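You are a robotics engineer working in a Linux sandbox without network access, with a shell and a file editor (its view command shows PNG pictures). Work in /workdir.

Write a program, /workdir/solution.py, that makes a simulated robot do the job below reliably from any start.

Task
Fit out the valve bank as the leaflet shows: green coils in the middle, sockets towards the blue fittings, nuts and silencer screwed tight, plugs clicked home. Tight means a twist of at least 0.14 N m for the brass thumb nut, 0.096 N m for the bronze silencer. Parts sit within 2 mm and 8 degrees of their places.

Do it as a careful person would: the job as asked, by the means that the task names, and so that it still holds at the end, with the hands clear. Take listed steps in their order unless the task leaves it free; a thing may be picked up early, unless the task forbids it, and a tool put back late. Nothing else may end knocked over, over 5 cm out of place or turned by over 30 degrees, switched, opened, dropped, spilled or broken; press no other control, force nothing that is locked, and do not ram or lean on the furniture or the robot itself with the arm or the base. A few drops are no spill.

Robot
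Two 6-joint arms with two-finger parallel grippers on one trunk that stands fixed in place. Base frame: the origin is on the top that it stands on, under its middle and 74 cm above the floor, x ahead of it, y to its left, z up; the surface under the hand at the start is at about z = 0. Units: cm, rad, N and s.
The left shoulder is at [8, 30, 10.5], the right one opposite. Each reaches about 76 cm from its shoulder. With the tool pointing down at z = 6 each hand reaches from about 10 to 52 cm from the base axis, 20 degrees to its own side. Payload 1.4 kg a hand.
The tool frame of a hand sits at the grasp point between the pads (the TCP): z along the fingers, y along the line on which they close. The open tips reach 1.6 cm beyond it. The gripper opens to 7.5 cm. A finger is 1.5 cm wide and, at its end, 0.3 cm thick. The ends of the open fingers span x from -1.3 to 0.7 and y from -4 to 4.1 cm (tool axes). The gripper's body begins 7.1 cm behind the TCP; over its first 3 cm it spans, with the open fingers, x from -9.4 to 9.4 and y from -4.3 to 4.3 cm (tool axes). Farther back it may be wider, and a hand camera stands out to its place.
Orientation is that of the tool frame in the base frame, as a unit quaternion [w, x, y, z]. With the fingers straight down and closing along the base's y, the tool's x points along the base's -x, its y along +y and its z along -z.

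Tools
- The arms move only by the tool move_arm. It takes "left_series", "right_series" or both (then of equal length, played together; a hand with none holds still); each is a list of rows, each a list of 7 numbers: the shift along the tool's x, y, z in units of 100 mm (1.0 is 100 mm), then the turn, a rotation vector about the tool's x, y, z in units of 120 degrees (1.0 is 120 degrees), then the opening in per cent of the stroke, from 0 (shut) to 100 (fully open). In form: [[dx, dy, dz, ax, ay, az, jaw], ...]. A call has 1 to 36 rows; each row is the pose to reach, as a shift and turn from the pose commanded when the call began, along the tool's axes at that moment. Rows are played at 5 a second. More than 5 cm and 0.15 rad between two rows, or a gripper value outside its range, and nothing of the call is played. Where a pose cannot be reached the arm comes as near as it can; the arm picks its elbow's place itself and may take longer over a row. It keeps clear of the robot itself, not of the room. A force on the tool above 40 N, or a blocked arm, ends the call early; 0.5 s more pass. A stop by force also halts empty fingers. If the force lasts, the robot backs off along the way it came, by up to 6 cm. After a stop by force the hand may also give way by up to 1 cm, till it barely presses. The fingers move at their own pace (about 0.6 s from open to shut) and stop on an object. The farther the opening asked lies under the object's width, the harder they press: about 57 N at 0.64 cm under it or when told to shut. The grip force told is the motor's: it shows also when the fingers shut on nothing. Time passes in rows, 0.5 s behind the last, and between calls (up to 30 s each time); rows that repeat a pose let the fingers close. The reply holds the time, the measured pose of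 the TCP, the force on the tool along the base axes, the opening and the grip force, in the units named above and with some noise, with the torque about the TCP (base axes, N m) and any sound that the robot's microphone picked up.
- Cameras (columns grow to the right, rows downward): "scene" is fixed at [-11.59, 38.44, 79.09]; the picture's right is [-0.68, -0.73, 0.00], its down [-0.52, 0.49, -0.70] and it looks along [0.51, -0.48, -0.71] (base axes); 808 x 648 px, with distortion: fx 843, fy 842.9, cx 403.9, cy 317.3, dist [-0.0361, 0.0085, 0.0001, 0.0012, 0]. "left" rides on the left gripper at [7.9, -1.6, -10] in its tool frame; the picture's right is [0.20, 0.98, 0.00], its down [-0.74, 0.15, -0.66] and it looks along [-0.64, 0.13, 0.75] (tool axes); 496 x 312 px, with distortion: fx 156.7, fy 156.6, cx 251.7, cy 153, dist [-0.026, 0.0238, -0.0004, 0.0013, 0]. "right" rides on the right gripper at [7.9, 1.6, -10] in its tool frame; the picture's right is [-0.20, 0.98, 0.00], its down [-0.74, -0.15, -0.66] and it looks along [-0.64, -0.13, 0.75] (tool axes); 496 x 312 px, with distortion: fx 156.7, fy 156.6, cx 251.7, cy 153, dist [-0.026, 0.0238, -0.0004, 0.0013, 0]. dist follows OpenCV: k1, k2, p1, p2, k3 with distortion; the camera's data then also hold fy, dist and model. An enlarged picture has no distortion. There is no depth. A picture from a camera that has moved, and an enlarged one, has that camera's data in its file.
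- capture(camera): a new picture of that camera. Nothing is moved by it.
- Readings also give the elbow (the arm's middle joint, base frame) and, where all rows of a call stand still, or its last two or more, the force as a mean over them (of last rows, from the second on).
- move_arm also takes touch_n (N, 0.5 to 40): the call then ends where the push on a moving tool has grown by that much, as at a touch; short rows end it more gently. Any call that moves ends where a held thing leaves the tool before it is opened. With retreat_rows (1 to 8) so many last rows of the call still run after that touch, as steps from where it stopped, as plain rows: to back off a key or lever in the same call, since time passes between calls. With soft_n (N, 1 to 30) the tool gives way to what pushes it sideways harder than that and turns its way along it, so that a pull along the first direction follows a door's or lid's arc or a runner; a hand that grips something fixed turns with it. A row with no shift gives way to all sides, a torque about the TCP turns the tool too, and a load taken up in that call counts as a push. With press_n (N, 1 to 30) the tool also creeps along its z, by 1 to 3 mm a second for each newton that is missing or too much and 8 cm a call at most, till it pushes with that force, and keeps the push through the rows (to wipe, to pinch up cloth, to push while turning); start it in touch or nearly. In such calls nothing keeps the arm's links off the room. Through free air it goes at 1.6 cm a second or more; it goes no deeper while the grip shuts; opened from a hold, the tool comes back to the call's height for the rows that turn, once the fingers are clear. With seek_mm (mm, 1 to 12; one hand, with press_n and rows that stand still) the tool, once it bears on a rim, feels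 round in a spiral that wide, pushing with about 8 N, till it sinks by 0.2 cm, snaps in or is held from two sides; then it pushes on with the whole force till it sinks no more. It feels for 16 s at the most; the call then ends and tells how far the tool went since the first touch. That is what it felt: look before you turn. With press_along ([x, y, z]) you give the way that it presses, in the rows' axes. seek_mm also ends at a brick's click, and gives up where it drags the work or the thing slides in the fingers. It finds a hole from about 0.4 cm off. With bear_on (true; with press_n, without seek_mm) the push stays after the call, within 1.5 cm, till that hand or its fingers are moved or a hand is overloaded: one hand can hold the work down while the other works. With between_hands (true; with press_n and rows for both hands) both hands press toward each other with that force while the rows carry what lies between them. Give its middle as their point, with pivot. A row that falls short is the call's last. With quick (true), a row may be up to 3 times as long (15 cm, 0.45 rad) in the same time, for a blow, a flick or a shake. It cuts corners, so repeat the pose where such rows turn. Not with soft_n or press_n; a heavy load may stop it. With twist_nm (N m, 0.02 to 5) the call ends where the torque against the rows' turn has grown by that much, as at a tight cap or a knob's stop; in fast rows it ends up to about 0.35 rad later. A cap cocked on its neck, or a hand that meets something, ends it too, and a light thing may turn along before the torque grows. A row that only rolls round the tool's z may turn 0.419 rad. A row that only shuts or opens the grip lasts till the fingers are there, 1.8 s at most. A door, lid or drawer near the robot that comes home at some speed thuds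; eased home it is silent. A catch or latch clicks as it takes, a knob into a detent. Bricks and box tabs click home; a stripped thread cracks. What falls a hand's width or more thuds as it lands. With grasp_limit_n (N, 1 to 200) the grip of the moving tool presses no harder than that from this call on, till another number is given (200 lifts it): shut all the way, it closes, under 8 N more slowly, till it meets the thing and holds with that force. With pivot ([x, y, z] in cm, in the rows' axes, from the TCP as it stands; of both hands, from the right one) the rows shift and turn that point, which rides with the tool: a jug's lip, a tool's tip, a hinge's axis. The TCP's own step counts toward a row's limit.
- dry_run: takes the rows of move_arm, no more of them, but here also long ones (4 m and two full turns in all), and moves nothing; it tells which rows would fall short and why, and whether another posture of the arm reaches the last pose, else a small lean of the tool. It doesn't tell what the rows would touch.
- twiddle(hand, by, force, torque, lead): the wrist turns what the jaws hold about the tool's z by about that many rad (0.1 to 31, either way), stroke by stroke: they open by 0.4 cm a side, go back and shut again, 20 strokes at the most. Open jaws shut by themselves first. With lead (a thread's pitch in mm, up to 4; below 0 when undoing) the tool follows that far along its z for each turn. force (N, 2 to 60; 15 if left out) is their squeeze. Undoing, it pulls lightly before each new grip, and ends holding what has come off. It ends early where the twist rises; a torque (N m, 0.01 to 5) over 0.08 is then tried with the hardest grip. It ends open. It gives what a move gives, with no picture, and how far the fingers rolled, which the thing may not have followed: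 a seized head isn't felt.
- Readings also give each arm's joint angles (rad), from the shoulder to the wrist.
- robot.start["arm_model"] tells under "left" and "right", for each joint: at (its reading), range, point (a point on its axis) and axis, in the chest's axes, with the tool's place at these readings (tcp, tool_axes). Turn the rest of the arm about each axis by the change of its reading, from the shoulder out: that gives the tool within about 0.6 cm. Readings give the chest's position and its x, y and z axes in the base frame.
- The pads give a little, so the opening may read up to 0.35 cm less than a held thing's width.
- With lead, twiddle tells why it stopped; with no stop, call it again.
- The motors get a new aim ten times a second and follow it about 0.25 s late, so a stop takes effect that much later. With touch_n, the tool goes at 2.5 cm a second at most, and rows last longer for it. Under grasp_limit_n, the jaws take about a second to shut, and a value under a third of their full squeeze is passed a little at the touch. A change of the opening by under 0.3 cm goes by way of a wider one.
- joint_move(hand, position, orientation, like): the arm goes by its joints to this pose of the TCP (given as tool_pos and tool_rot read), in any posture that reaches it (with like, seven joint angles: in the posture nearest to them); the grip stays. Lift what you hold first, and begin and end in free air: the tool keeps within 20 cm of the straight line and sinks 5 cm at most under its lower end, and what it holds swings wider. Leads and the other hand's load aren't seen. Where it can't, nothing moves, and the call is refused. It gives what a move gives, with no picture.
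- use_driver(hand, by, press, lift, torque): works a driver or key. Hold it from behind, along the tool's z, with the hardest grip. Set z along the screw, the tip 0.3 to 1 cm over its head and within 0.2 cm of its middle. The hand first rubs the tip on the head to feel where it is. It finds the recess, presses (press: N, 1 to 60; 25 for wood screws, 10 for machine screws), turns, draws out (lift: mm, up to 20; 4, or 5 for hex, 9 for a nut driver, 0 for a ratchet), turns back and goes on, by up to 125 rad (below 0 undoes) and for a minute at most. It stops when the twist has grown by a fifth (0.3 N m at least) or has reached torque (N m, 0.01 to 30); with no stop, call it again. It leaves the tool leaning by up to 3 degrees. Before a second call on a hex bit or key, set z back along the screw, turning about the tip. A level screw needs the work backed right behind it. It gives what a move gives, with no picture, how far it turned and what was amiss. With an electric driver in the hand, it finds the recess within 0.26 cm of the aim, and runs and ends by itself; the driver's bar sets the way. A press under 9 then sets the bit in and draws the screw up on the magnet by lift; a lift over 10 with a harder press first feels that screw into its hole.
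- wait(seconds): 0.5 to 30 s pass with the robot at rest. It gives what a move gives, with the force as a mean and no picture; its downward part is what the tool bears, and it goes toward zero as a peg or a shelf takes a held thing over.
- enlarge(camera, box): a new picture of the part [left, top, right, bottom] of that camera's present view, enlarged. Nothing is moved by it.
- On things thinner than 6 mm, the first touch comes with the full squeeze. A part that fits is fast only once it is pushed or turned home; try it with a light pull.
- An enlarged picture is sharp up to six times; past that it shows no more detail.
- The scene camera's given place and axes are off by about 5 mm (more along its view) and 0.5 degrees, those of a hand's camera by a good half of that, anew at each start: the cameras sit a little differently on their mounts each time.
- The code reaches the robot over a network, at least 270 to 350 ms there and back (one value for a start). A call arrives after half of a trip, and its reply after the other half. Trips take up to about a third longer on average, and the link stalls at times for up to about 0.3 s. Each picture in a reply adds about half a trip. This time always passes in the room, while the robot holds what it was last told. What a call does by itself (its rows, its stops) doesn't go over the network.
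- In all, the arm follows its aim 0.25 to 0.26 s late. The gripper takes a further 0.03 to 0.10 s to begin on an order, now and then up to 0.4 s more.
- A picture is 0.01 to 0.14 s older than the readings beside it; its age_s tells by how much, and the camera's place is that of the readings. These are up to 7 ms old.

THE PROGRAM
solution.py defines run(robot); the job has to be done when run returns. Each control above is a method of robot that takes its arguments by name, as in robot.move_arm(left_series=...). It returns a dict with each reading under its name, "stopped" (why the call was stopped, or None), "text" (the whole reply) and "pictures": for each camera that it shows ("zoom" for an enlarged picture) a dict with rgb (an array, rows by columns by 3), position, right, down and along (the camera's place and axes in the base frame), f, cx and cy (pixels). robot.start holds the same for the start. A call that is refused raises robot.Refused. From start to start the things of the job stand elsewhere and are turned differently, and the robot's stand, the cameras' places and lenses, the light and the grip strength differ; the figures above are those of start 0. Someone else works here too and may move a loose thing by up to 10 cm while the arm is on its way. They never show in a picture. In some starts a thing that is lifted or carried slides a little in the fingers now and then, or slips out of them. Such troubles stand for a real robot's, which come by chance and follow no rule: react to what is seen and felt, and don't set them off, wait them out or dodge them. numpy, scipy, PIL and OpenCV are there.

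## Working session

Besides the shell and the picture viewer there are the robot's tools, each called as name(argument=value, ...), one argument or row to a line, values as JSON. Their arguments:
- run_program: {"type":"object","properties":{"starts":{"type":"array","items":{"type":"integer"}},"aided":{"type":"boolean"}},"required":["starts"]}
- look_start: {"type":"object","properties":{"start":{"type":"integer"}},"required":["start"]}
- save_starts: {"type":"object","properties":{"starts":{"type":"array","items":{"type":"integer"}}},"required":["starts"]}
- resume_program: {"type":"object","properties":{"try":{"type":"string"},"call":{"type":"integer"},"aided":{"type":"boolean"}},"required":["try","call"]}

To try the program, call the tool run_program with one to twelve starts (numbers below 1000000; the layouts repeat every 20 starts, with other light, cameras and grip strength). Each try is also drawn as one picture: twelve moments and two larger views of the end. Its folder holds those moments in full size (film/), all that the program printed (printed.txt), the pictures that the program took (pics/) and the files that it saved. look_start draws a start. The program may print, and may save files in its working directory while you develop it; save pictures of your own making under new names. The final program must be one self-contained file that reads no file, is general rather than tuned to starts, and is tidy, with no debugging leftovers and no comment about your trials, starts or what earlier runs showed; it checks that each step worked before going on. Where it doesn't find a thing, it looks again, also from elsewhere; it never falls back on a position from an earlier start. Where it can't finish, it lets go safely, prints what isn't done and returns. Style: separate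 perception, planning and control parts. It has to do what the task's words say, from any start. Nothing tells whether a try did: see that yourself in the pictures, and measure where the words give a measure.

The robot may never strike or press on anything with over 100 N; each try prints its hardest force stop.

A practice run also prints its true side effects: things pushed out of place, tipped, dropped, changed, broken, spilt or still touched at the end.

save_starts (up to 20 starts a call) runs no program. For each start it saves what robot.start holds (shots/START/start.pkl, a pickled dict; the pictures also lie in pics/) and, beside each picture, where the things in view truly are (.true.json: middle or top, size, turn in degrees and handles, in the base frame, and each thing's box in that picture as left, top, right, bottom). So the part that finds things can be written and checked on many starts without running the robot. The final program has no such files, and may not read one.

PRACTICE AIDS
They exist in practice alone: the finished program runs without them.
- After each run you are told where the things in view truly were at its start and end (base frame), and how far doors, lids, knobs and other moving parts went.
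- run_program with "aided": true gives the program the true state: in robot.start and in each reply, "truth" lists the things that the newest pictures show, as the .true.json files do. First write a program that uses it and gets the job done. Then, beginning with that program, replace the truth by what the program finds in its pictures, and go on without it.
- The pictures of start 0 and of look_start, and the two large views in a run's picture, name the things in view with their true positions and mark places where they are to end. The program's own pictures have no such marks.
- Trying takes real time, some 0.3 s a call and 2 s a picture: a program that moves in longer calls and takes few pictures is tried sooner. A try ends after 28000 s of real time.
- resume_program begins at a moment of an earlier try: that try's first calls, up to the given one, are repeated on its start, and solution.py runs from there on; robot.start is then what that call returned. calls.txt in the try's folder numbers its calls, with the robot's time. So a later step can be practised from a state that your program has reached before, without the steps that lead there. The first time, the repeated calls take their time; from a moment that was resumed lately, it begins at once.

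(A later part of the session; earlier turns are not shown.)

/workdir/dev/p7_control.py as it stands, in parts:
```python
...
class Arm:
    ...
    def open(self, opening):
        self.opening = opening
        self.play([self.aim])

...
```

```bash
cd /workdir/dev; cat p6_plan.py p7_control.py
```

```text
# ======================================================================================================================
# Planning
# ======================================================================================================================

FINGERTIP = 1.587
JAW_PLAY = 1.1      # how much wider than a part the jaws open round it
HOVER = 3.0         # how far above a grasp or a setting-down the hand stops to look
DOWN = np.diag([-1.0, 1.0, -1.0, 1.0])


def stamp(heights, shape, frame):
    """Raises a height map to the top of each solid of a shape."""
    for corners, _, _ in shape.solids:
        corners = apply(frame, corners)
        cells = cv2.convexHull(np.round(((corners[:, :2] - MAP_CORNER) / CELL - 0.5)[:, ::-1] * 8).astype(np.int32))
        np.maximum(heights, cv2.fillConvexPoly(np.zeros_like(heights), cells, float(corners[:, 2].max()), shift=3), heights)
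    return heights


BOARD_HEIGHTS = stamp(np.zeros(MAP_SIZE, np.float32), BOARD_SHAPE, shift())


@functools.lru_cache(maxsize=None)
def hand_points(width):
    """Points over the gripper, in the tool frame, with all that its fingers sweep as they open round this width."""
    points = []
    for side in (-1, 1):
        sections = np.array(finger_sections(width, side))
        sections[:, 2:, 1] += side * JAW_PLAY / 2
        for level, count in ((0, 3), (0.25, 3), (0.55, 4), (1, 4), (1.3, 4), (1.65, 4), (2, 4)):
            lower = min(int(level), 1)
            section = sections[lower] + (level - lower) * (sections[lower + 1] - sections[lower])
            points += [*np.linspace(section[2], section[3], count), *section[:2]]
    points += [(x, y, -7.1) for x in np.linspace(-9.4, 0.6, 5) for y in np.linspace(-4.3, 4.3, 4)]
    points += [(x, y, z) for x, z in ((4, -8), (7.5, -8.8), (10.2, -9.2), (10.2, -12.5), (-9.4, -10)) for y in (-3, 0, 3)]
    return np.array(points)


WRIST_POINTS = np.array([(x, y, z) for x in (-9.5, -5, 4) for y in (-3.3, 3.3) for z in (-3.3, 3.3)])


class Terrain:
    """The heights of all that a hand must keep clear of, grown by three margins, and those of the cloth."""

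    MARGINS = ((0.2, 0.03, 25.0), (0.6, 0.08, 0.5), (1.6, 0.16, 0.12))     # sideways, upward per cm from the tips, cost

    def __init__(self, scene, without=None):
        self.heights = BOARD_HEIGHTS.copy()
        behind, along, _ = np.moveaxis(apply(inverse(scene.leaflet), MAP), -1, 0)
        sheet = (behind > -0.2) & ((np.abs(along) < 21.6) | (not scene.leaflet_found))
        self.heights[sheet] = np.minimum((behind[sheet] + 0.4) / np.tan(27 * DEG), 27)
        for place, radius, height in scene.posts:
            self.heights[np.linalg.norm(MAP[..., :2] - place[:2], axis=-1) < radius] = height
        for part in scene.loose + scene.fitted:
            if part is not without:
                stamp(self.heights, part.kind.shape, part.frame)
        self.levels = [cv2.dilate(self.heights, disc(margin)) for margin, _, _ in self.MARGINS]
        self.cloth = scene.heap()

    @staticmethod
    def cells(points):
        cells = np.clip(((points[..., :2] - MAP_CORNER) / CELL).astype(np.int32), 0, MAP_SIZE - 1)
        return cells[..., 0] * MAP_SIZE[1] + cells[..., 1]

    def crowding(self, linkage, tools, joints, points):
        """The cost of how near the hand comes to things, for each of these tool poses."""
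        wrists = tools @ shift(*-linkage.tip) @ axis_spins(2, -joints[:, 5])
        lever = np.r_[np.linalg.norm(points - FINGERTIP * Z, axis=1), [20] * len(WRIST_POINTS)]
        points = np.concatenate([carry(tools, points), carry(wrists, WRIST_POINTS)], axis=1)
        cells, cost = self.cells(points), 0
        for level, (_, slope, weight) in zip(self.levels, self.MARGINS):
            cost = cost + weight * np.clip((level.take(cells) + 0.1 + slope * lever - points[..., 2]).max(axis=1), 0, 1.5)
        return cost + 0.4 * np.maximum((self.cloth.take(cells) + 0.5 - points[..., 2]).max(axis=1), 0)

    def spots(self, radius, count=20):
        """Places, well spread, where a flat and free patch of this radius lies."""
        flat = cv2.dilate(self.heights, disc(radius)) - cv2.erode(self.heights, disc(radius)) < 0.05
        free = flat & (np.abs(self.heights - ground(MAP)) < 0.05) & (cv2.dilate(self.cloth, disc(radius + 2)) < 0)
        free &= (MAP[..., 0] > -17) & (MAP[..., 0] < 15) & (np.abs(MAP[..., 1]) < 27)
        places = (MAP + self.heights[..., None] * Z)[::2, ::2][free[::2, ::2]]
        distances, spots = np.linalg.norm(places - (-12, 0, 0), axis=1) * -1 + 1e3, []
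        for _ in range(min(count, len(places))):
            spots.append(places[distances.argmax()])
            distances = np.minimum(distances, np.linalg.norm((places - spots[-1]) * (1, 1, 4), axis=1))
        return spots


class Grasp:
    """A pose of the tool in a part's frame, the part's width there, and what such a grasp costs."""

    def __init__(self, frame, width, cost=0.0):
        self.frame, self.width, self.cost = frame, width, cost


@functools.lru_cache(maxsize=None)
def grasps_of(kind):
    grasps = []
    for closing, width, point, stands in kind.holds:
        for sign, angle, (rank, (depth, offset)) in itertools.product((1, -1)[:1 + (kind.folds == 1)],
                                                                     np.arange(0, 360, 15) * DEG, enumerate(stands)):
            frame = pose(swing(Y, sign * closing) @ turn(Y * angle), point) @ shift(offset, 0, depth - FINGERTIP)
            if kind.shape.distance(apply(frame, hand_points(width + 0.3))).min() > 0.05:
                grasps.append(Grasp(frame, width, 0.12 * rank))
    return grasps


class Options:
    """Ways to hold a part at given placements. Each placement has a number, shared by those that look alike."""

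    def __init__(self, grasps, rotations, places, numbers, steepest):
        frames = np.array([grasp.frame for grasp in grasps])
        axes = np.einsum("pi,gij->pgj", rotations[:, 2, :3], frames[:, :3, :3])
        level = np.abs(axes[..., 1])
        turned, self.grasp = np.nonzero((level <= max(level.min() + 0.06, 0.06)) & (-axes[..., 2] > np.cos(steepest)))
        self.number = (numbers[turned] + (numbers.max() + 1) * np.arange(len(places))[:, None]).ravel()
        self.placement = np.concatenate([shift(*place) @ rotations[turned] for place in places])
        self.grasp = np.tile(self.grasp, len(places))
        self.tool = self.placement @ frames[self.grasp]
        self.width = np.array([grasp.width for grasp in grasps])[self.grasp]
        self.bias = np.array([grasp.cost for grasp in grasps])[self.grasp] + 0.5 * (1 + self.tool[:, 2, 2])

    def costs(self, arm, terrain, rise, sweep=(0.0,)):
        """What each way costs for an arm that comes down to it from `rise` above and may roll to these angles."""
        calibration, linkage = arm.calibration, arm.linkage
        costs = np.full(len(self.tool), np.inf)
        for width in np.unique(self.width):
            rows = np.flatnonzero(self.width == width)
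            for rows in np.array_split(rows, 1 + len(rows) // 4000):
                room = calibration.room(calibration.rough_joints(shift(z=rise) @ self.tool[rows]))
                rows, room, crowding = rows[room > 0.03], room[room > 0.03], 0
                for roll in sweep:
                    tools = self.tool[rows] @ spin(Z * roll)
                    joints = calibration.rough_joints(tools)
                    room = np.minimum(room, calibration.room(joints))
                    crowding = np.maximum(crowding, terrain.crowding(linkage, tools, joints, hand_points(width)))
                costs[rows] = np.where(room > 0.03, self.bias[rows] + crowding + 2 * np.maximum(0.15 - room, 0), np.inf)
        for tool in arm.failures:
            costs[np.abs(self.tool - tool)[:, :3].reshape(-1, 12).max(axis=1) < 0.6] += 3
        return costs


def least(count, groups, values):
    result = np.full(count, np.inf)
    np.minimum.at(result, groups, values)
    return result


class Route:
    """The cheapest ways to bring one part to its seat: at once, or by setting it down and taking it anew."""

    RISKS = {(NUT, 1): 1.5, (SILENCER, 0): 0.8, (PLUG, 0): 0.1}

    def __init__(self, arms, scene, part, step):
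        self.arms, self.part, self.kind, self.step = arms, part, part.kind, step
        self.terrain, self.grasps = Terrain(scene, part), grasps_of(part.kind)
        self.rests, self.spots, self.values = None, None, None
        seats = self.seats(self.grasps)
        self.onward = {arm: least(len(self.grasps), seats.grasp, self.seat_costs(seats, arm)) for arm in arms}

    def seats(self, grasps):
        return Options(grasps, self.step.seat @ self.kind.copies, [0 * Z], np.zeros(self.kind.folds, int),
                       6 * DEG if self.step.torque else 35 * DEG)

    def seat_costs(self, seats, arm):
        sweep = (0, -50 * DEG, 50 * DEG) if self.step.torque else (0,)
        facing = 0.1 * (1 + seats.tool[:, 0, 0])
        return seats.costs(arm, self.terrain, self.step.depth + 0.6, sweep) + 3 * (1 + seats.tool[:, 2, 2]) + facing

    def stops(self, grasps):
        options = Options(grasps, self.rests[0], self.spots, self.rests[1], 50 * DEG)
        options.bias += self.rests[2][options.number % (self.rests[1].max() + 1)] / 2
        return options

    def allow_stops(self):
        """Works out what it costs to go on from each pose in which the part could be set down."""
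        kind, rotations, numbers, risks = self.kind, [], [], []
        lying = self.part.frame[2, 2] < 0.9
        for index, up in enumerate(kind.rests[:3 if kind.folds == 1 else 2] if lying else kind.rests[:1]):
            for rotation in kind.turned_up(up, 15 * DEG):
                frame = pose(rotation, -rotation @ kind.shape.middle)
                frame = shift(z=-apply(frame, kind.shape.corners)[:, 2].min()) @ frame
                rotations += list(frame @ kind.copies)
                numbers += [len(risks)] * kind.folds
                risks.append(self.RISKS.get((kind, index), 0.0))
        self.rests = np.array(rotations), np.array(numbers), np.array(risks)
        self.spots = self.terrain.spots(kind.shape.radius + 0.3)
        stops = self.stops(self.grasps)
        costs = {arm: stops.costs(arm, self.terrain, HOVER) for arm in self.arms}
        for _ in range(3):
            self.values = np.min([least(len(risks) * len(self.spots), stops.number,
                                        1 + costs[arm] + self.onward[arm][stops.grasp]) for arm in self.arms], axis=0)
            for arm in self.arms:
                detour = least(len(self.grasps), stops.grasp, costs[arm] + self.values[stops.number])
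                self.onward[arm] = np.minimum(self.onward[arm], detour)

    def pick(self, frame, preferred=None):
        """The cost, the arm and the grasp with which to take the part from this pose."""
        options = Options(self.grasps, frame @ self.kind.copies, [0 * Z], np.zeros(self.kind.folds, int), 50 * DEG)
        costs = {arm: options.costs(arm, self.terrain, HOVER) for arm in self.arms}
        if preferred:
            arm, tool = preferred
            costs[arm] = costs[arm] - 0.3 * (np.sum(options.tool[:, :3, :3] * tool[:3, :3], axis=(1, 2)) > 2.96)
        while True:
            totals = np.array([costs[arm] + self.onward[arm][options.grasp] for arm in self.arms])
            if self.values is not None or totals.min(initial=np.inf) < 1.6:
                break
            self.allow_stops()
        if not np.isfinite(totals).any():
            return np.inf, None, None
        side, best = np.unravel_index(totals.argmin(), totals.shape)
        return totals.min(), self.arms[side], Grasp(inverse(frame) @ options.tool[best], options.width[best])

    def place(self, arm):
        """The pose to which the arm should bring the part that it holds, and whether that is its seat."""
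        frame, kind = arm.held.frame, self.kind
        across = spin(Z * (heading(frame[1, :3]) - np.pi / 2)) if kind.folds > 4 else shift()
        grasps = [Grasp(inverse(frame @ across), round(arm.width, 1))]
        seats = self.seats(grasps)
        costs = self.seat_costs(seats, arm)
        if self.values is None and costs.min(initial=np.inf) > 1.6:
            self.allow_stops()
        if self.values is not None:
            stops = self.stops(grasps)
            distances = np.linalg.norm(stops.tool[:, :3, 3] - arm.tool[:3, 3], axis=1)
            totals = stops.costs(arm, self.terrain, HOVER) + np.minimum(self.values[stops.number], 50) + 0.004 * distances
            if totals.min(initial=np.inf) < costs.min(initial=np.inf):
                return stops.placement[totals.argmin()] @ inverse(across), False
        return (seats.placement[costs.argmin()] @ inverse(across), True) if np.isfinite(costs).any() else (None, False)


def within_reach(arm, tool):
    """The joints for a tool pose, pitched outward or drawn inward as little as the arm's reach demands."""
    out = unit((tool[:3, 3] - apply(arm.calibration.base, arm.linkage.foot)) * (1, 1, 0))
    changes = sorted(itertools.product(np.arange(0, 50, 2), np.arange(0, 20, 2)), key=lambda one: one[0] + 4 * one[1])
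    joints = arm.calibration.rough_joints(np.array([
        nudge(tool, np.r_[-inward * out, np.cross(out, Z) * pitch * DEG]) for pitch, inward in changes]))
    room = arm.calibration.room(joints)
    return np.clip(joints[np.minimum(room, 0.03).argmax()], arm.linkage.low + 0.02, arm.linkage.high - 0.02)


def spaced(linkage, waypoints, step):
    """Joint angles along a path, eased at its ends, of which none is more than `step` rows from the one before."""
    fine = np.vstack([np.linspace(a, b, 12, endpoint=False) for a, b in zip(waypoints, waypoints[1:])] + [waypoints[-1]])
    tools = linkage.tool(fine)
    turns = np.arccos(np.clip((np.sum(tools[1:, :3, :3] * tools[:-1, :3, :3], axis=(1, 2)) - 1) / 2, -1, 1))
    shifts = np.linalg.norm(np.diff(tools[:, :3, 3], axis=0), axis=1)
    run = np.r_[0, np.cumsum(np.maximum(turns / 0.14, shifts / 4.0) + 1e-9)]
    rows = np.arange(int(np.ceil(run[-1] / step)) + 2)
    paces = np.minimum(np.minimum(rows + 1, len(rows) - rows) / 3, 1)
    return np.array([np.interp(np.cumsum(paces) / paces.sum() * run[-1], run, angles) for angles in fine.T]).T


def plan_path(arm, terrain, goal):
    """Waypoints from where the arm is to these joints: up, across at a height that clears everything, and down."""
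    calibration, linkage, start = arm.calibration, arm.linkage, arm.joints
    ends = calibration.tool(start), calibration.tool(goal)
    points = hand_points(round(max(arm.width, arm.opening) - JAW_PLAY / 2, 1))
    if arm.held:
        points = np.vstack([points, apply(arm.held.frame, arm.held.kind.shape.corners[::2])])
    best = np.inf, None
    for height, back in itertools.product((0, 7, 10, 12.5, 15, 19, 23), (0, 7)):
        up, down = ([within_reach(arm, shift(-back * share ** 2, 0, share * max(height - end[2, 3], 0)) @ end)
                     for share in (0.25, 0.5, 1) if height > end[2, 3] or back] for end in ends)
        waypoints = [start, *up, *down[::-1], goal]
        joints = spaced(linkage, waypoints, 0.35)
        tools = calibration.rough_tools(joints)
        crowding = terrain.crowding(linkage, tools, joints, points)
        away = np.min([np.linalg.norm(carry(tools, points[::20]) - apply(end, points[::20]), axis=2).max(axis=1)
                       for end in ends], axis=0)
        lowered = terrain.crowding(linkage, shift(z=-1.2) @ tools, joints, points) * (away > 3)
        best = min(best, (4 * crowding.max() + min(lowered.max(), 10) + 0.004 * len(joints), waypoints), key=lambda one: one[0])
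    return best[1]


def stroke_range(arm, terrain, tool, width):
    """The widest range of angles through which a hand can turn about its own z at this pose."""
    angles = np.arange(-150, 151, 5) * DEG
    tools = tool @ axis_spins(2, angles)
    joints = arm.calibration.rough_joints(tools)
    crowding = terrain.crowding(arm.linkage, tools, joints, hand_points(width))
    free = (arm.calibration.room(joints) > 0.05) & (crowding < crowding.min() + 0.5)
    runs = [list(run) for inside, run in itertools.groupby(range(len(angles)), free.__getitem__) if inside]
    widest = max(runs, key=len, default=[len(angles) // 2])
    return angles[widest[0]], angles[widest[-1]]


def tool_for(target, held, near):
    """The tool pose close to `near` that brings the held part to the target, or to a pose that looks the same."""
    now = near @ held.frame
    if held.kind.folds > 4:
        target = pose(swing(now[:3, 2], target[:3, 2]) @ now[:3, :3], target[:3, 3])
    else:
        target = max(target @ held.kind.copies, key=lambda copy: np.sum(copy[:3, :3] * now[:3, :3]))
    return target @ inverse(held.frame)


# ======================================================================================================================
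# Control
# ======================================================================================================================

FULL_OPENING = 7.5
SHAKE = np.outer([1, -0.7, 0.45, -0.25, 0], [0.015, 0.015, -0.015, 0.025, 0.025, 0.025])


class Setback(Exception):
    """A move did not go as planned; the job goes on from what is seen next."""


class Arm:
    """One arm: its readings, the pose that it was last told, and the part that it holds."""

    def __init__(self, robot, side, base, scene):
        self.robot, self.side = robot, side
        self.linkage = Linkage(robot.start, side)
        self.calibration = Calibration(self.linkage, base)
        self.take(robot.start)
        self.aim, self.opening = self.read, FULL_OPENING
        self.held, self.failures, self.parked = None, [], False
        self.eye = Eye(robot, self, scene)

    def take(self, reply):
        w, x, y, z = reply[f"{self.side}_tool_rot"]
        self.read = pose(Rotation.from_quat([x, y, z, w]).as_matrix(), reply[f"{self.side}_tool_pos"])
        self.width, self.posture = reply[f"{self.side}_gripper_width"], reply[f"{self.side}_joint angles"]
        return reply

    @property
    def joints(self):
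        return self.linkage.solve(self.read)

    @property
    def tool(self):
        return self.calibration.tool(self.joints)

    def anchor(self):
        """Tells the arm to be where it is, so that the pose from which its rows count is known."""
        self.aim = self.read
        x, y, z, w = map(float, Rotation.from_matrix(self.read[:3, :3]).as_quat())
        with contextlib.suppress(self.robot.Refused):
            self.take(self.robot.joint_move(hand=self.side, position=self.read[:3, 3].tolist(), orientation=[w, x, y, z],
                                            like=list(self.posture)))

    def play(self, aims, **options):
        """Sends the tool through these poses, given as the readings have them."""
        jaw = float(np.clip(100 * self.opening / FULL_OPENING, 0, 100))
        rows = [[*map(float, step[:3, 3] / 10), *map(float, turn_vector(step[:3, :3]) / (120 * DEG)), jaw]
                for step in inverse(self.aim) @ np.asarray(aims)]
        reply = self.take(self.robot.move_arm(**{f"{self.side}_series": rows}, **options))
        self.aim, self.parked = aims[-1], False
        if reply["stopped"] or "press_n" in options or norm(gap(aims[-1], self.read)[:3]) > 2:
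            self.anchor()
        return reply

    def follow(self, waypoints, pace=1.0, shake=0.0):
        """Moves along a path of joint angles. A fading shake at its end frees the joints from their friction."""
        joints = spaced(self.linkage, [self.linkage.solve(self.aim), *waypoints], pace)
        aims = self.linkage.tool(np.vstack([joints, joints[-1] + shake * SHAKE]) if shake else joints)
        for chunk in np.array_split(aims, 1 + (len(aims) - 1) // 36):
            reply = self.play(chunk)
            if reply["stopped"] or norm(gap(chunk[-1], self.read)[:3]) > 2:
                raise Setback(f"the {self.side} arm did not get there: {reply['stopped'] or 'it fell short'}")

    def go(self, tool, pace=0.5, shake=0.0):
        self.follow([self.calibration.joints(tool)], pace, shake)

    def rise(self, height):
        tool = self.tool
        self.follow([within_reach(self, shift(z=share * height) @ tool) for share in (0.3, 0.6, 1)], 0.3)

    def trim(self, tool, tolerance, shake=0.0):
        """Moves on, against the joints' friction, till the tool is near this pose."""
        for _ in range(3):
            miss = gap(tool, self.tool)
            if norm(miss[:3]) < tolerance and norm(miss[3:]) < 12 * tolerance * DEG:
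                break
            start = self.joints if shake else self.linkage.solve(self.aim)
            self.follow([start + self.calibration.joints(tool) - self.joints], 0.5, shake)

    def open(self, opening):
        self.opening = opening
        self.play([self.aim])

    def shut(self, force=200):
        self.opening = 0
        self.play([self.aim], grasp_limit_n=force)

    def roll(self, axis, tool, start, end, rate, **options):
        """Turns a tool pose about the z of a frame, from one angle to another, easing in and out."""
        paces = np.r_[0.3, 0.7, np.ones(int(abs(end - start) / rate)), 0.7, 0.3]
        tools = axis @ axis_spins(2, start + (end - start) * np.cumsum(paces) / paces.sum()) @ inverse(axis) @ tool
        return self.play(self.linkage.tool(np.array([self.calibration.joints(one) for one in tools])), quick=True, **options)

    def holds_fast(self):
        """Whether a light pull leaves the held part where it is."""
        before = self.tool
        self.go(shift(z=0.9) @ before, 0.1)
        fast = self.tool[2, 3] < before[2, 3] + 0.45
        self.go(before, 0.1)
        return fast
```

```bash
cd /workdir/dev; cat p8_job.py; cd ..; ls runs | tail -8; tail -30 runs/020*/log.txt | cut -c1-600
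```

```text
class Step:
    """A step of the leaflet: a kind of part, its seat, and how far it goes down from the seat's mouth.

    A screwed part also has the twist to give it (N m), how far it goes by its thread, and the height over its seat
    at which the fingertips turn it.
    """

    def __init__(self, name, kind, seat, depth, torque=0.0, thread=0.0, tips=0.0):
        self.name, self.kind, self.seat, self.depth = name, kind, seat, depth
        self.torque, self.thread, self.tips = torque, thread, tips


STEPS = ([Step(f"coil {number}", kind, stem, STEM_HEIGHT) for number, (kind, stem)
          in enumerate(zip((BLACK_COIL, GREEN_COIL, GREEN_COIL, BLACK_COIL), STEMS), 1)]
         + [Step(f"nut {number}", NUT, stem @ shift(z=COIL_HEIGHT), STEM_HEIGHT - COIL_HEIGHT, 0.24, 0.73, 0.42)
            for number, stem in enumerate(STEMS, 1)]
         + [Step(f"plug {number}", PLUG, stem @ SOCKET, SOCKET_RIM - SOCKET[2, 3]) for number, stem in enumerate(STEMS, 1)]
         + [Step("silencer", SILENCER, PORT @ shift(z=-0.8), 0.8, 0.17, 0.55, 2.45)])
LOOKALIKES = [[BLACK_COIL], [GREEN_COIL], [PLUG], [NUT, SILENCER]]
SURVEY_VIEWS = [(-4, 12, 17, 0), (9, 15, 16, 0), (7, 27, 19, 0), (-12, 19, 17, 0)]
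SEARCH_VIEWS = [(-8, 4, 14, 0), (12, 8, 12, -50), (14, 22, 12, -80), (14, 22, 12, 60), (-2, 8, 14, -80), (-10, 14, 14, -90),
                (-10, 24, 14, 70), (3, 27, 20, 70), (-16, 22, 12, 0), (20, 25, 12, 0)]


class Job:
    def __init__(self, robot):
        self.robot, self.scene = robot, Scene()
        width, height = np.shape(robot.start["pictures"]["scene"]["rgb"])[1::-1]
        site, _ = find_board(*read_picture(robot.enlarge(camera="scene", box=[0, 0, width, height])))
        self.arms = [Arm(robot, side, inverse(site), self.scene) for side in ("left", "right")]
        self.place_posts(inverse(site))
        self.leaflet_poses = np.array([shift(x, y) @ spin(Z * yaw * DEG) for x in np.arange(20, 30, 0.3)
                                       for y in np.arange(-22, 22, 0.6) for yaw in np.arange(-6, 6.1, 1.5)])
        self.leaflet_votes = np.zeros(len(self.leaflet_poses))
        self.started, self.done = {}, []

    def place_posts(self, base):
        self.scene.posts = [(apply(base, (0, 0, 0)), 6.5, 60)]
        self.scene.posts += [(apply(base, arm.linkage.foot), 5.5, 13) for arm in self.arms]

    # ---- Moving about

    def travel(self, arm, goal, shake=0.0):
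        for other in self.arms:
            if other is not arm:
                self.park(other)
        arm.follow(plan_path(arm, Terrain(self.scene), goal)[1:], shake=shake)

    def park(self, arm):
        if not arm.parked:
            outward = spin(Z * np.sign(arm.linkage.foot[1]) * 25 * DEG)
            rest = arm.calibration.base @ shift(*arm.linkage.foot[:2]) @ outward @ shift(27, 0, 22) @ DOWN
            arm.follow(plan_path(arm, Terrain(self.scene), within_reach(arm, rest))[1:])
            arm.parked = True

    # ---- Finding the parts

    def missing(self, kind):
        parts = self.scene.loose + self.scene.fitted + [arm.held for arm in self.arms if arm.held]
        return kind.count - sum(part.kind is kind for part in parts)

    def take_stock(self, eye):
        """Drops the parts that the newest wide picture no longer shows, and adds those that it shows anew."""
        scene = self.scene
        if not eye.located:
            return
        scene.loose = [part for part in scene.loose if not eye.is_gone(part)]
        for kinds in LOOKALIKES:
            for place in eye.strays(kinds)[:6]:
                if any(self.missing(kind) > 0 for kind in kinds):
                    part = eye.closeup(kinds, place)
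                    if part.sure and all(norm(part.middle - other.middle) > 1.2 for other in scene.loose + scene.fitted):
                        scene.loose.append(part)

    def view_from(self, arm, x, y, z, yaw):
        side = np.sign(arm.linkage.foot[1])
        self.travel(arm, within_reach(arm, shift(x, side * y, z) @ spin(Z * side * yaw * DEG) @ DOWN))

    def survey(self):
        for arm in self.arms:
            arm.anchor()
        for arm in self.arms:
            for number, view in enumerate(SURVEY_VIEWS):
                arm.opening = 3.0 if number % 2 else FULL_OPENING
                self.view_from(arm, *view)
                if number < 2:
                    arm.eye.find_mount()
                arm.eye.look()
                arm.eye.map_mat()
                self.leaflet_votes += arm.eye.leaflet_evidence(self.leaflet_poses)
                self.scene.leaflet = self.leaflet_poses[self.leaflet_votes.argmax()]
                self.place_posts(nudge(arm.calibration.base, arm.calibration.values[18:24]))
                self.take_stock(arm.eye)
        self.scene.leaflet_found = True

    def search(self, kind):
        """Looks from one place after another till no part of this kind is missing."""
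        for arm in sorted(self.arms, key=lambda arm: arm.parked):
            for view in SURVEY_VIEWS + SEARCH_VIEWS:
                if self.missing(kind) <= 0:
                    return
                arm.opening = FULL_OPENING
                self.view_from(arm, *view)
                arm.eye.look()
                self.take_stock(arm.eye)

    # ---- Taking a part

    def fetch(self, step):
        """Takes up the part for this step that is easiest to bring to its seat; returns its route and the arm."""
        if not any(part.kind is step.kind for part in self.scene.loose):
            self.search(step.kind)
        routes = [Route(self.arms, self.scene, part, step) for part in self.scene.loose if part.kind is step.kind]
        choices = [(*route.pick(route.part.frame), route) for route in routes]
        _, arm, grasp, route = min(choices, key=lambda choice: choice[0], default=(None,) * 4)
        if arm is None:
            raise Setback(f"no {step.kind.name} is found that a hand can take")
        arm, grasp = self.approach(route, arm, grasp)
        self.pick(route.part, arm, grasp)
        return route, arm

    def approach(self, route, arm, grasp):
        """Brings a hand over a part and looks at it closely. Returns the arm and the grasp once the two agree."""
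        part = route.part
        for _ in range(4):
            tool = part.frame @ grasp.frame
            arm.opening = grasp.width + JAW_PLAY
            arm.failures.append(tool)
            self.travel(arm, within_reach(arm, shift(z=HOVER) @ tool), shake=1)
            picture, = arm.eye.look((part.middle, part.kind.shape.radius + 1.3))
            seen = arm.eye.closeup([part.kind], part.middle, picture, part)
            if not seen.sure:
                self.scene.loose.remove(part)
                self.take_stock(arm.eye)
                raise Setback(f"the {part.kind.name} is not where it was")
            arm.failures.pop()
            part.frame, looked = seen.frame, arm
            _, arm, grasp = route.pick(part.frame, (arm, tool))
            if arm is None:
                raise Setback(f"no hand can take the {part.kind.name}")
            change = gap(part.frame @ grasp.frame, tool)
            if arm is looked and norm(change[:3]) < 1.0 and norm(change[3:]) < 12 * DEG:
                return arm, grasp
        raise Setback(f"the {part.kind.name} looks different each time")

    def pick(self, part, arm, grasp):
        tool = part.frame @ grasp.frame
        arm.opening = grasp.width + JAW_PLAY
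        arm.failures.append(tool)
        arm.follow([arm.calibration.joints(shift(z=height) @ tool) for height in (HOVER - 0.6, 1.2, 0.2)], 0.3)
        arm.trim(tool, 0.12)
        miss = (inverse(tool) @ arm.tool)[:3, 3]
        arm.shut()
        self.scene.loose.remove(part)
        arm.held = Part(part.kind, shift(-miss[0], 0, -miss[2]) @ inverse(grasp.frame))
        arm.rise(HOVER)
        self.check_held(arm)
        arm.failures.pop()

    def check_held(self, arm, picture=None):
        seen = arm.eye.held_part(picture) if arm.width > 0.8 else None
        if not (seen and seen.sure):
            raise Setback(f"the {arm.held.kind.name} is not in the hand as it should be")
        arm.held = seen

    # ---- Bringing it to its seat

    def line_up(self, arm, target, height, tolerance):
        """Brings the held part to this height above a target, by what the hand's camera sees of both."""
        tool = target @ inverse(arm.held.frame)
        self.travel(arm, within_reach(arm, shift(z=height + 0.5) @ tool), shake=1)
        for _ in range(3):
            self.look_at_held(arm, target)
            tool = tool_for(target, arm.held, tool)
            miss = gap(shift(z=height) @ tool, arm.tool)
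            arm.trim(shift(z=height) @ tool, tolerance, shake=1)
            if norm(miss[:2]) < 0.3 and norm(miss[3:]) < 1.5 * DEG:
                break
        return tool

    def look_at_held(self, arm, target):
        """Finds anew where the hand and its part are; returns that part's height over the target."""
        pictures = arm.eye.look((apply(arm.tool, arm.held.middle), arm.held.kind.shape.radius + 0.6), (target[:3, 3], 6))
        self.check_held(arm, pictures[0])
        return (arm.tool @ arm.held.frame)[2, 3] - target[2, 3]

    def let_go(self, arm):
        part = Part(arm.held.kind, arm.tool @ arm.held.frame)
        arm.held = None
        arm.open(arm.width + JAW_PLAY)
        return part

    def set_down(self, arm, target):
        tool = self.line_up(arm, target, 0.8, 0.2)
        arm.go(shift(z=-0.15) @ tool, 0.1)
        self.scene.loose.append(self.let_go(arm))
        arm.rise(HOVER)

    def insert(self, arm, step, target):
        """Lowers the held part into its seat as far as it goes unforced, and feels for the way where it meets a rim."""
        tool, goal = self.line_up(arm, target, step.depth + 0.3, 0.08), step.thread + 0.3 * (step.kind is PLUG)
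        for _ in range(3):
            height = arm.tool[2, 3] - tool[2, 3]
            for level in np.linspace(height, goal - 0.25, 2 + int(height - goal))[1:]:
                arm.go(shift(z=level) @ tool, 0.12)
                if arm.tool[2, 3] - tool[2, 3] > level + 0.7:
                    break
            if step.torque or self.look_at_held(arm, target) > goal + 0.2:
                arm.play([arm.aim] * 3, press_n=8, seek_mm=3)
            if self.look_at_held(arm, target) < goal + 0.2:
                return
            tool = tool_for(target, arm.held, tool)
        raise Setback(f"{step.name} does not go into its seat")

    def click(self, arm, step):
        for force in (15, 25, 33):
            reply = arm.play([arm.aim] * 10, press_n=force)
            say('pressed', force, self.look_at_held(arm, step.seat), true_of(self, PLUG, arm.tool[:3, 3]))
            if "click" in reply["text"]:
                break
        say('fast', arm.holds_fast(), self.look_at_held(arm, step.seat), true_of(self, PLUG, arm.tool[:3, 3]))

    def start_thread(self, arm, step):
        tool = arm.tool
        end = stroke_range(arm, Terrain(self.scene), tool, round(arm.width, 1))[1]
        arm.roll(step.seat, shift(z=-0.3) @ tool, 0, -min(end, 1.5), 0.14, twist_nm=step.torque)
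        if not arm.holds_fast():
            raise Setback(f"the thread of {step.name} has not caught")

    def screw(self, arm, step, part):
        """Turns a part on its thread, stroke by stroke, till it lies on its seat and bears the twist."""
        width = part.kind.holds[0][1]
        tool = step.seat @ shift(z=step.tips + FINGERTIP) @ DOWN
        first, last = stroke_range(arm, Terrain(self.scene, part), tool, width)
        for _ in range(int(90 / max(last - first, 1))):
            arm.open(width + 1.4)
            arm.roll(step.seat, shift(z=0.1) @ tool, heading((inverse(tool) @ arm.tool)[:3, 0]) * -1, -first, 0.28)
            arm.eye.look()
            arm.shut(40)
            if arm.roll(step.seat, tool, -first, -last, 0.28, twist_nm=0.6 * step.torque)["stopped"]:
                arm.open(width + 1.4)
                middle = -(first + last) / 2
                arm.roll(step.seat, tool, heading((inverse(tool) @ arm.tool)[:3, 0]) * -1, middle + 0.4, 0.28)
                arm.shut()
                if arm.roll(step.seat, tool, middle + 0.4, middle - 0.5, 0.05, twist_nm=step.torque)["stopped"]:
                    arm.open(width + 1.4)
                    return
        raise Setback(f"{step.name} does not get tight")

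    def fit(self, step):
        route, arm = self.fetch(step)
        target, at_seat = route.place(arm)
        say(step.name, arm.side, 'to', target[:3, 3], at_seat)
        if not at_seat:
            self.set_down(arm, target)
            return
        self.insert(arm, step, target)
        say('inserted', true_of(self, step.kind, arm.tool[:3, 3]), 'est', apply(arm.tool, arm.held.middle))
        if step.torque:
            self.start_thread(arm, step)
        elif step.kind is PLUG:
            self.click(arm, step)
        part = self.let_go(arm)
        self.scene.fitted.append(part)
        if step.torque:
            self.screw(arm, step, part)
            part.frame = step.seat
        arm.rise(2.5)
        picture, = arm.eye.look((part.middle, part.kind.shape.radius + 1.3))
        seen = arm.eye.closeup([part.kind], part.middle, picture, part)
        say('done', step.name, 'seen', seen.middle, true_of(self, step.kind, part.middle))
        self.done.append(step)
013_start14
014_start14
015_start14
016_start14
017_start14
018_start14
019_start14
020_start14
41 294 HeldCloseup 7 plug True [-0.39  0.02  1.37] tilt 178 [0.6  0.72 0.88 0.  ] ('moved', array([ 0.01,  0.01, -0.01]), array([-0.01,  0.03, -0.13]))
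41 294 pressed 25 0.21844755972911578 (array([-1.6, -0.1,  6.4]), 6, -91.0)
41 294 Traceback (most recent call last):
  File "solution.py", line 1836, in run
    try: main(Spy(robot))
         ~~~~^^^^^^^^^^^^
  File "solution.py", line 1879, in run
    if step not in job.done: job.fit(step); save(job, '%s %d' % (step.name, _))
                             ~~~~~~~^^^^^^
  File "solution.py", line 1777, in fit
    self.click(arm, step)
    ~~~~~~~~~~^^^^^^^^^^^
  File "solution.py", line 1732, in click
    reply = arm.play([arm.aim] * 10, press_n=force)
  File "solution.py", line 1831, in play
    q0 = s.joints; a0 = s.aim; r = _play(s, aims, **o); LOG['marks'].append((len(LOG['calls']), s.side, q0, s.linkage.solve(np.array([a0, *aims])), s.joints, s.tool, r[s.side + '_wrist_force'], s.width)); return r
                                   ~~~~~^^^^^^^^^^^^^^
  File "solution.py", line 1462, in play
    reply = self.take(self.robot.move_arm(**{f"{self.side}_series": rows}, **options))
                      ~~~~~~~~~~~~~~~~~~~^^^^^^^^^^^^^^^^^^^^^^^^^^^^^^^^^^^^^^^^^^^^
  File "solution.py", line 1800, in f
    r = getattr(s.r, n)(**k); LOG['t'] = r.get('t', LOG.get('t', 0))
           ~~~~~~~~~~~~^^
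Refused: 33 is not a number from 1 to 30

41 294 cpu 4.145323582
```

```bash
cd /workdir; sed 's/array//g; s/  */ /g' runs/020*/log.txt | head -42 | cut -c1-520; ls runs/020*/ runs/020*/film; python3 - <<'E'
import pickle
L=pickle.load(open('/workdir/runs/020_start14/log.pkl','rb'))
for i,(n,k,r) in enumerate(L['calls']):
    if 'press_n' in k: print(i,n,{a:b for a,b in k.items() if 'series' not in a}); print(r['text'][:1500]); print([a for a in r.keys()])
E
```

```text
8 244 locate right True 0.80 331 [-0.3 0.15 -0.11] [ 0.21 -0.41 0.27] at [13.76 -6.56 7.38]
8 244 Closeup 0 plug True [13.89 -6.45 3.26] tilt 0 [0.77 0.83 1. 0. ] ('moved', ([-0.05, -0.07, 0.01]), ([-0.48, 0.14, -1.61]))
13 252 HeldCloseup 1 plug True [-0.36 0.01 1.35] tilt 180 [0.41 0.77 0.9 0. ] ('moved', ([0.04, 0.01, 0.14]), ([-0.08, 0.03, -0.48]))
13 252 plug 3 right to [-1.48 0. 4.49] True
17 260 locate right True 0.82 1341 [ 0.02 -0.07 -0.08] [-0.16 -0.3 0.11] at [-1.88 -0.09 9. ]
17 260 HeldCloseup 2 plug True [-0.38 0. 1.37] tilt 178 [0.68 0.76 0.89 0. ] ('moved', ([-0.02, -0.01, 0.01]), ([-0.23, 2.19, -0.12]))
22 267 locate right True 0.82 1350 [-0.02 0.02 -0.03] [ 0.01 -0.13 0.03] at [-1.93 -0.01 8.8 ]
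22 267 HeldCloseup 3 plug True [-0.37 0.01 1.34] tilt 178 [0.68 0.72 0.89 0. ] ('moved', ([ 0.01, 0.01, -0.03]), ([-0.09, 0.04, -0.12]))
26 271 locate right True 0.81 1345 [-0.03 0.02 0.03] [ 0.01 -0.07 0.06] at [-1.95 -0.03 8.22]
26 271 HeldCloseup 4 plug True [-0.37 0.01 1.35] tilt 178 [0.63 0.67 0.89 0. ] ('moved', ([-0., -0., 0.]), ([-0.05, 0.01, -0.05]))
27 281 > move_arm {'press_n': 8, 'seek_mm': 3} | stopped in row 3 (right hand): it sank and bears again, or is held from two sides | the right tool went since the first touch: [-0.01, -0.08, -0.43] / heard: snap
31 282 locate right True 0.81 1324 [ 0.12 -0.06 -0.02] [ 0.01 -0.05 -0.11] at [-1.98 -0.11 7.76]
31 282 HeldCloseup 5 plug True [-0.39 0.01 1.38] tilt 178 [0.59 0.7 0.89 0. ] ('moved', ([-0.02, -0. , 0.03]), ([-0.06, -0.07, 0.08]))
31 282 inserted (([-1.6, -0.1, 6.4]), 3, -91.0) est [-1.53 -0.09 6.4 ]
32 287 > move_arm {'press_n': 15} | | 
36 288 locate right True 0.81 1332 [-0. -0.01 -0. ] [ 0.01 -0.01 -0.01] at [-2.01 -0.15 7.72]
36 288 HeldCloseup 6 plug True [-0.39 0.01 1.38] tilt 178 [0.56 0.7 0.88 0. ] ('moved', ([-0., 0., 0.]), ([-0.01, -0.01, 0.02]))
36 288 pressed 15 0.17655430638416192 (([-1.6, -0.1, 6.4]), 4, -91.0)
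37 293 > move_arm {'press_n': 25} | | 
41 294 locate right True 0.82 1315 [0.01 0.02 0.02] [ 0.03 -0.05 -0.01] at [-2.04 -0.22 7.74]
41 294 HeldCloseup 7 plug True [-0.39 0.02 1.37] tilt 178 [0.6 0.72 0.88 0. ] ('moved', ([ 0.01, 0.01, -0.01]), ([-0.01, 0.03, -0.13]))
41 294 pressed 25 0.21844755972911578 (([-1.6, -0.1, 6.4]), 6, -91.0)
41 294 Traceback (most recent call last):
 File "solution.py", line 1836, in run
 try: main(Spy(robot))
 ~~~~^^^^^^^^^^^^
 File "solution.py", line 1879, in run
 if step not in job.done: job.fit(step); save(job, '%s %d' % (step.name, _))
 ~~~~~~~^^^^^^
 File "solution.py", line 1777, in fit
 self.click(arm, step)
 ~~~~~~~~~~^^^^^^^^^^^
 File "solution.py", line 1732, in click
 reply = arm.play([arm.aim] * 10, press_n=force)
 File "solution.py", line 1831, in play
 q0 = s.joints; a0 = s.aim; r = _play(s, aims, **o); LOG['marks'].append((len(LOG['calls']), s.side, q0, s.linkage.solve(np.([a0, *aims])), s.joints, s.tool, r[s.side + '_wrist_force'], s.width)); return r
 ~~~~~^^^^^^^^^^^^^^
 File "solution.py", line 1462, in play
 reply = self.take(self.robot.move_arm(**{f"{self.side}_series": rows}, **options))
 ~~~~~~~~~~~~~~~~~~~^^^^^^^^^^^^^^^^^^^^^^^^^^^^^^^^^^^^^^^^^^^^
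 File "solution.py", line 1800, in f
 r = getattr(s.r, n)(**k); LOG['t'] = r.get('t', LOG.get('t', 0))
runs/020_start14/:
calls.txt
film
film.png
log.pkl
log.txt
pics
printed.txt
solution.py

runs/020_start14/film:
00_226s.png
01_226s.png
02_244s.png
03_244s.png
04_244s.png
05_260s.png
06_260s.png
07_281s.png
08_281s.png
09_281s.png
10_296s.png
11_296s.png
26 move_arm {'press_n': 8, 'seek_mm': 3}
t: 281.0
left_tool_pos: [31.38, 42.42, 22.67]
left_tool_rot: [0.142, -0.214, 0.966, 0.03]
left_wrist_force: [0.6, 0.5, 0.7]
left_mean force: [0.88, 0.15, 0.53]
left_ft_torque: [0.02, 0.01, 0.02]
left_gripper_width: 4.01
left_grasp_force: 0.1
left_joint angles: [-0.457, 0.016, 0.0, 1.384, 1.45, 1.562, -0.021]
left_elbow: [8.06, 31.19, 37.01]
right_tool_pos: [28.03, 2.79, 8.11]
right_tool_rot: [0.013, 0.022, 0.999, 0.029]
right_wrist_force: [1.1, 1.2, 0.1]
right_mean force: [0.82, 0.4, 9.8]
right_ft_torque: [-0.02, 0.11, 0.0]
right_gripper_width: 2.0
right_grasp_force: 50.4
right_joint angles: [0.883, 0.529, 0.0, 1.326, 1.227, 1.555, 0.929]
right_elbow: [15.77, -18.24, 33.1]
right joints allow a turn about the tool's z of: [1.047, -3.142]
the right tool went since the first touch: [-0.01, -0.08, -0.43]
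chest position: [0.02, -0.02, 10.51]
chest axes: [[1.0, 0.0, 0.0], [0.0, 1.0, 0.0], [0.0, 0.0, 1.0]]
heard: snap
stopped in row 3 (right hand): it sank and bears again, or is held from two sides; the commanded pose is now the measured one
['stopped', 'text', 't', 'left_tool_pos', 'left_tool_rot', 'left_wrist_force', 'left_mean force', 'left_ft_torque', 'left_gripper_width', 'left_grasp_force', 'left_joint angles', 'left_elbow', 'right_tool_pos', 'right_tool_rot', 'right_wrist_force', 'right_mean force', 'right_ft_torque', 'right_gripper_width', 'right_grasp_force', 'right_joint angles', 'right_elbow', "right joints allow a turn about the tool's z of", 'the right tool went since the first touch', 'chest position', 'chest axes', 'heard', 'stopped in row 3 (right hand)', 'truth']
31 move_arm {'press_n': 15}
t: 286.8
left_tool_pos: [31.38, 42.41, 22.67]
left_tool_rot: [0.142, -0.214, 0.966, 0.03]
left_wrist_force: [0.3, 1.0, 0.1]
left_mean force: [0.33, 0.34, 0.35]
left_ft_torque: [0.02, 0.0, 0.03]
left_gripper_width: 4.01
left_grasp_force: 0.0
left_joint angles: [-0.457, 0.016, 0.0, 1.384, 1.45, 1.562, -0.021]
left_elbow: [8.06, 31.19, 37.01]
right_tool_pos: [27.99, 2.83, 7.91]
right_tool_rot: [0.019, 0.023, 0.999, 0.04]
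right_wrist_force: [1.7, 1.0, 12.3]
right_mean force: [3.63, 3.07, 12.34]
right_ft_torque: [-0.37, 0.04, 0.03]
right_gripper_width: 2.0
right_grasp_force: 50.3
right_joint angles: [0.883, 0.503, 0.0, 1.374, 1.18, 1.553, 0.93]
right_elbow: [15.15, -18.44, 33.72]
right joints allow a turn about the tool's z of: [1.047, -3.142]
chest position: [0.02, -0.02, 10.51]
chest axes: [[1.0, 0.0, 0.0001], [0.0, 1.0, 0.0], [-0.0001, 0.0, 1.0]]
['stopped', 'text', 't', 'left_tool_pos', 'left_tool_rot', 'left_wrist_force', 'left_mean force', 'left_ft_torque', 'left_gripper_width', 'left_grasp_force', 'left_joint angles', 'left_elbow', 'right_tool_pos', 'right_tool_rot', 'right_wrist_force', 'right_mean force', 'right_ft_torque', 'right_gripper_width', 'right_grasp_force', 'right_joint angles', 'right_elbow', "right joints allow a turn about the tool's z of", 'chest position', 'chest axes', 'truth']
36 move_arm {'press_n': 25}
t: 292.8
left_tool_pos: [31.37, 42.41, 22.67]
left_tool_rot: [0.142, -0.214, 0.966, 0.03]
left_wrist_force: [-0.1, -0.2, 1.1]
left_mean force: [0.33, 0.24, 0.38]
left_ft_torque: [-0.01, 0.0, -0.01]
left_gripper_width: 4.01
left_grasp_force: 0.1
left_joint angles: [-0.457, 0.016, 0.0, 1.384, 1.45, 1.562, -0.021]
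left_elbow: [8.06, 31.19, 37.01]
right_tool_pos: [27.98, 2.79, 7.82]
right_tool_rot: [0.026, 0.025, 0.998, 0.054]
right_wrist_force: [1.7, -0.6, 19.7]
right_mean force: [3.18, 1.87, 17.01]
right_ft_torque: [-0.55, 0.1, -0.08]
right_gripper_width: 2.0
right_grasp_force: 49.6
right_joint angles: [0.88, 0.469, 0.0, 1.428, 1.127, 1.543, 0.93]
right_elbow: [14.91, -19.22, 33.95]
right joints allow a turn about the tool's z of: [1.047, -3.142]
chest position: [0.02, -0.02, 10.51]
chest axes: [[1.0, 0.0, 0.0002], [0.0, 1.0, 0.0], [-0.0002, 0.0, 1.0]]
['stopped', 'text', 't', 'left_tool_pos', 'left_tool_rot', 'left_wrist_force', 'left_mean force', 'left_ft_torque', 'left_gripper_width', 'left_grasp_force', 'left_joint angles', 'left_elbow', 'right_tool_pos', 'right_tool_rot', 'right_wrist_force', 'right_mean force', 'right_ft_torque', 'right_gripper_width', 'right_grasp_force', 'right_joint angles', 'right_elbow', "right joints allow a turn about the tool's z of", 'chest position', 'chest axes', 'truth']
```

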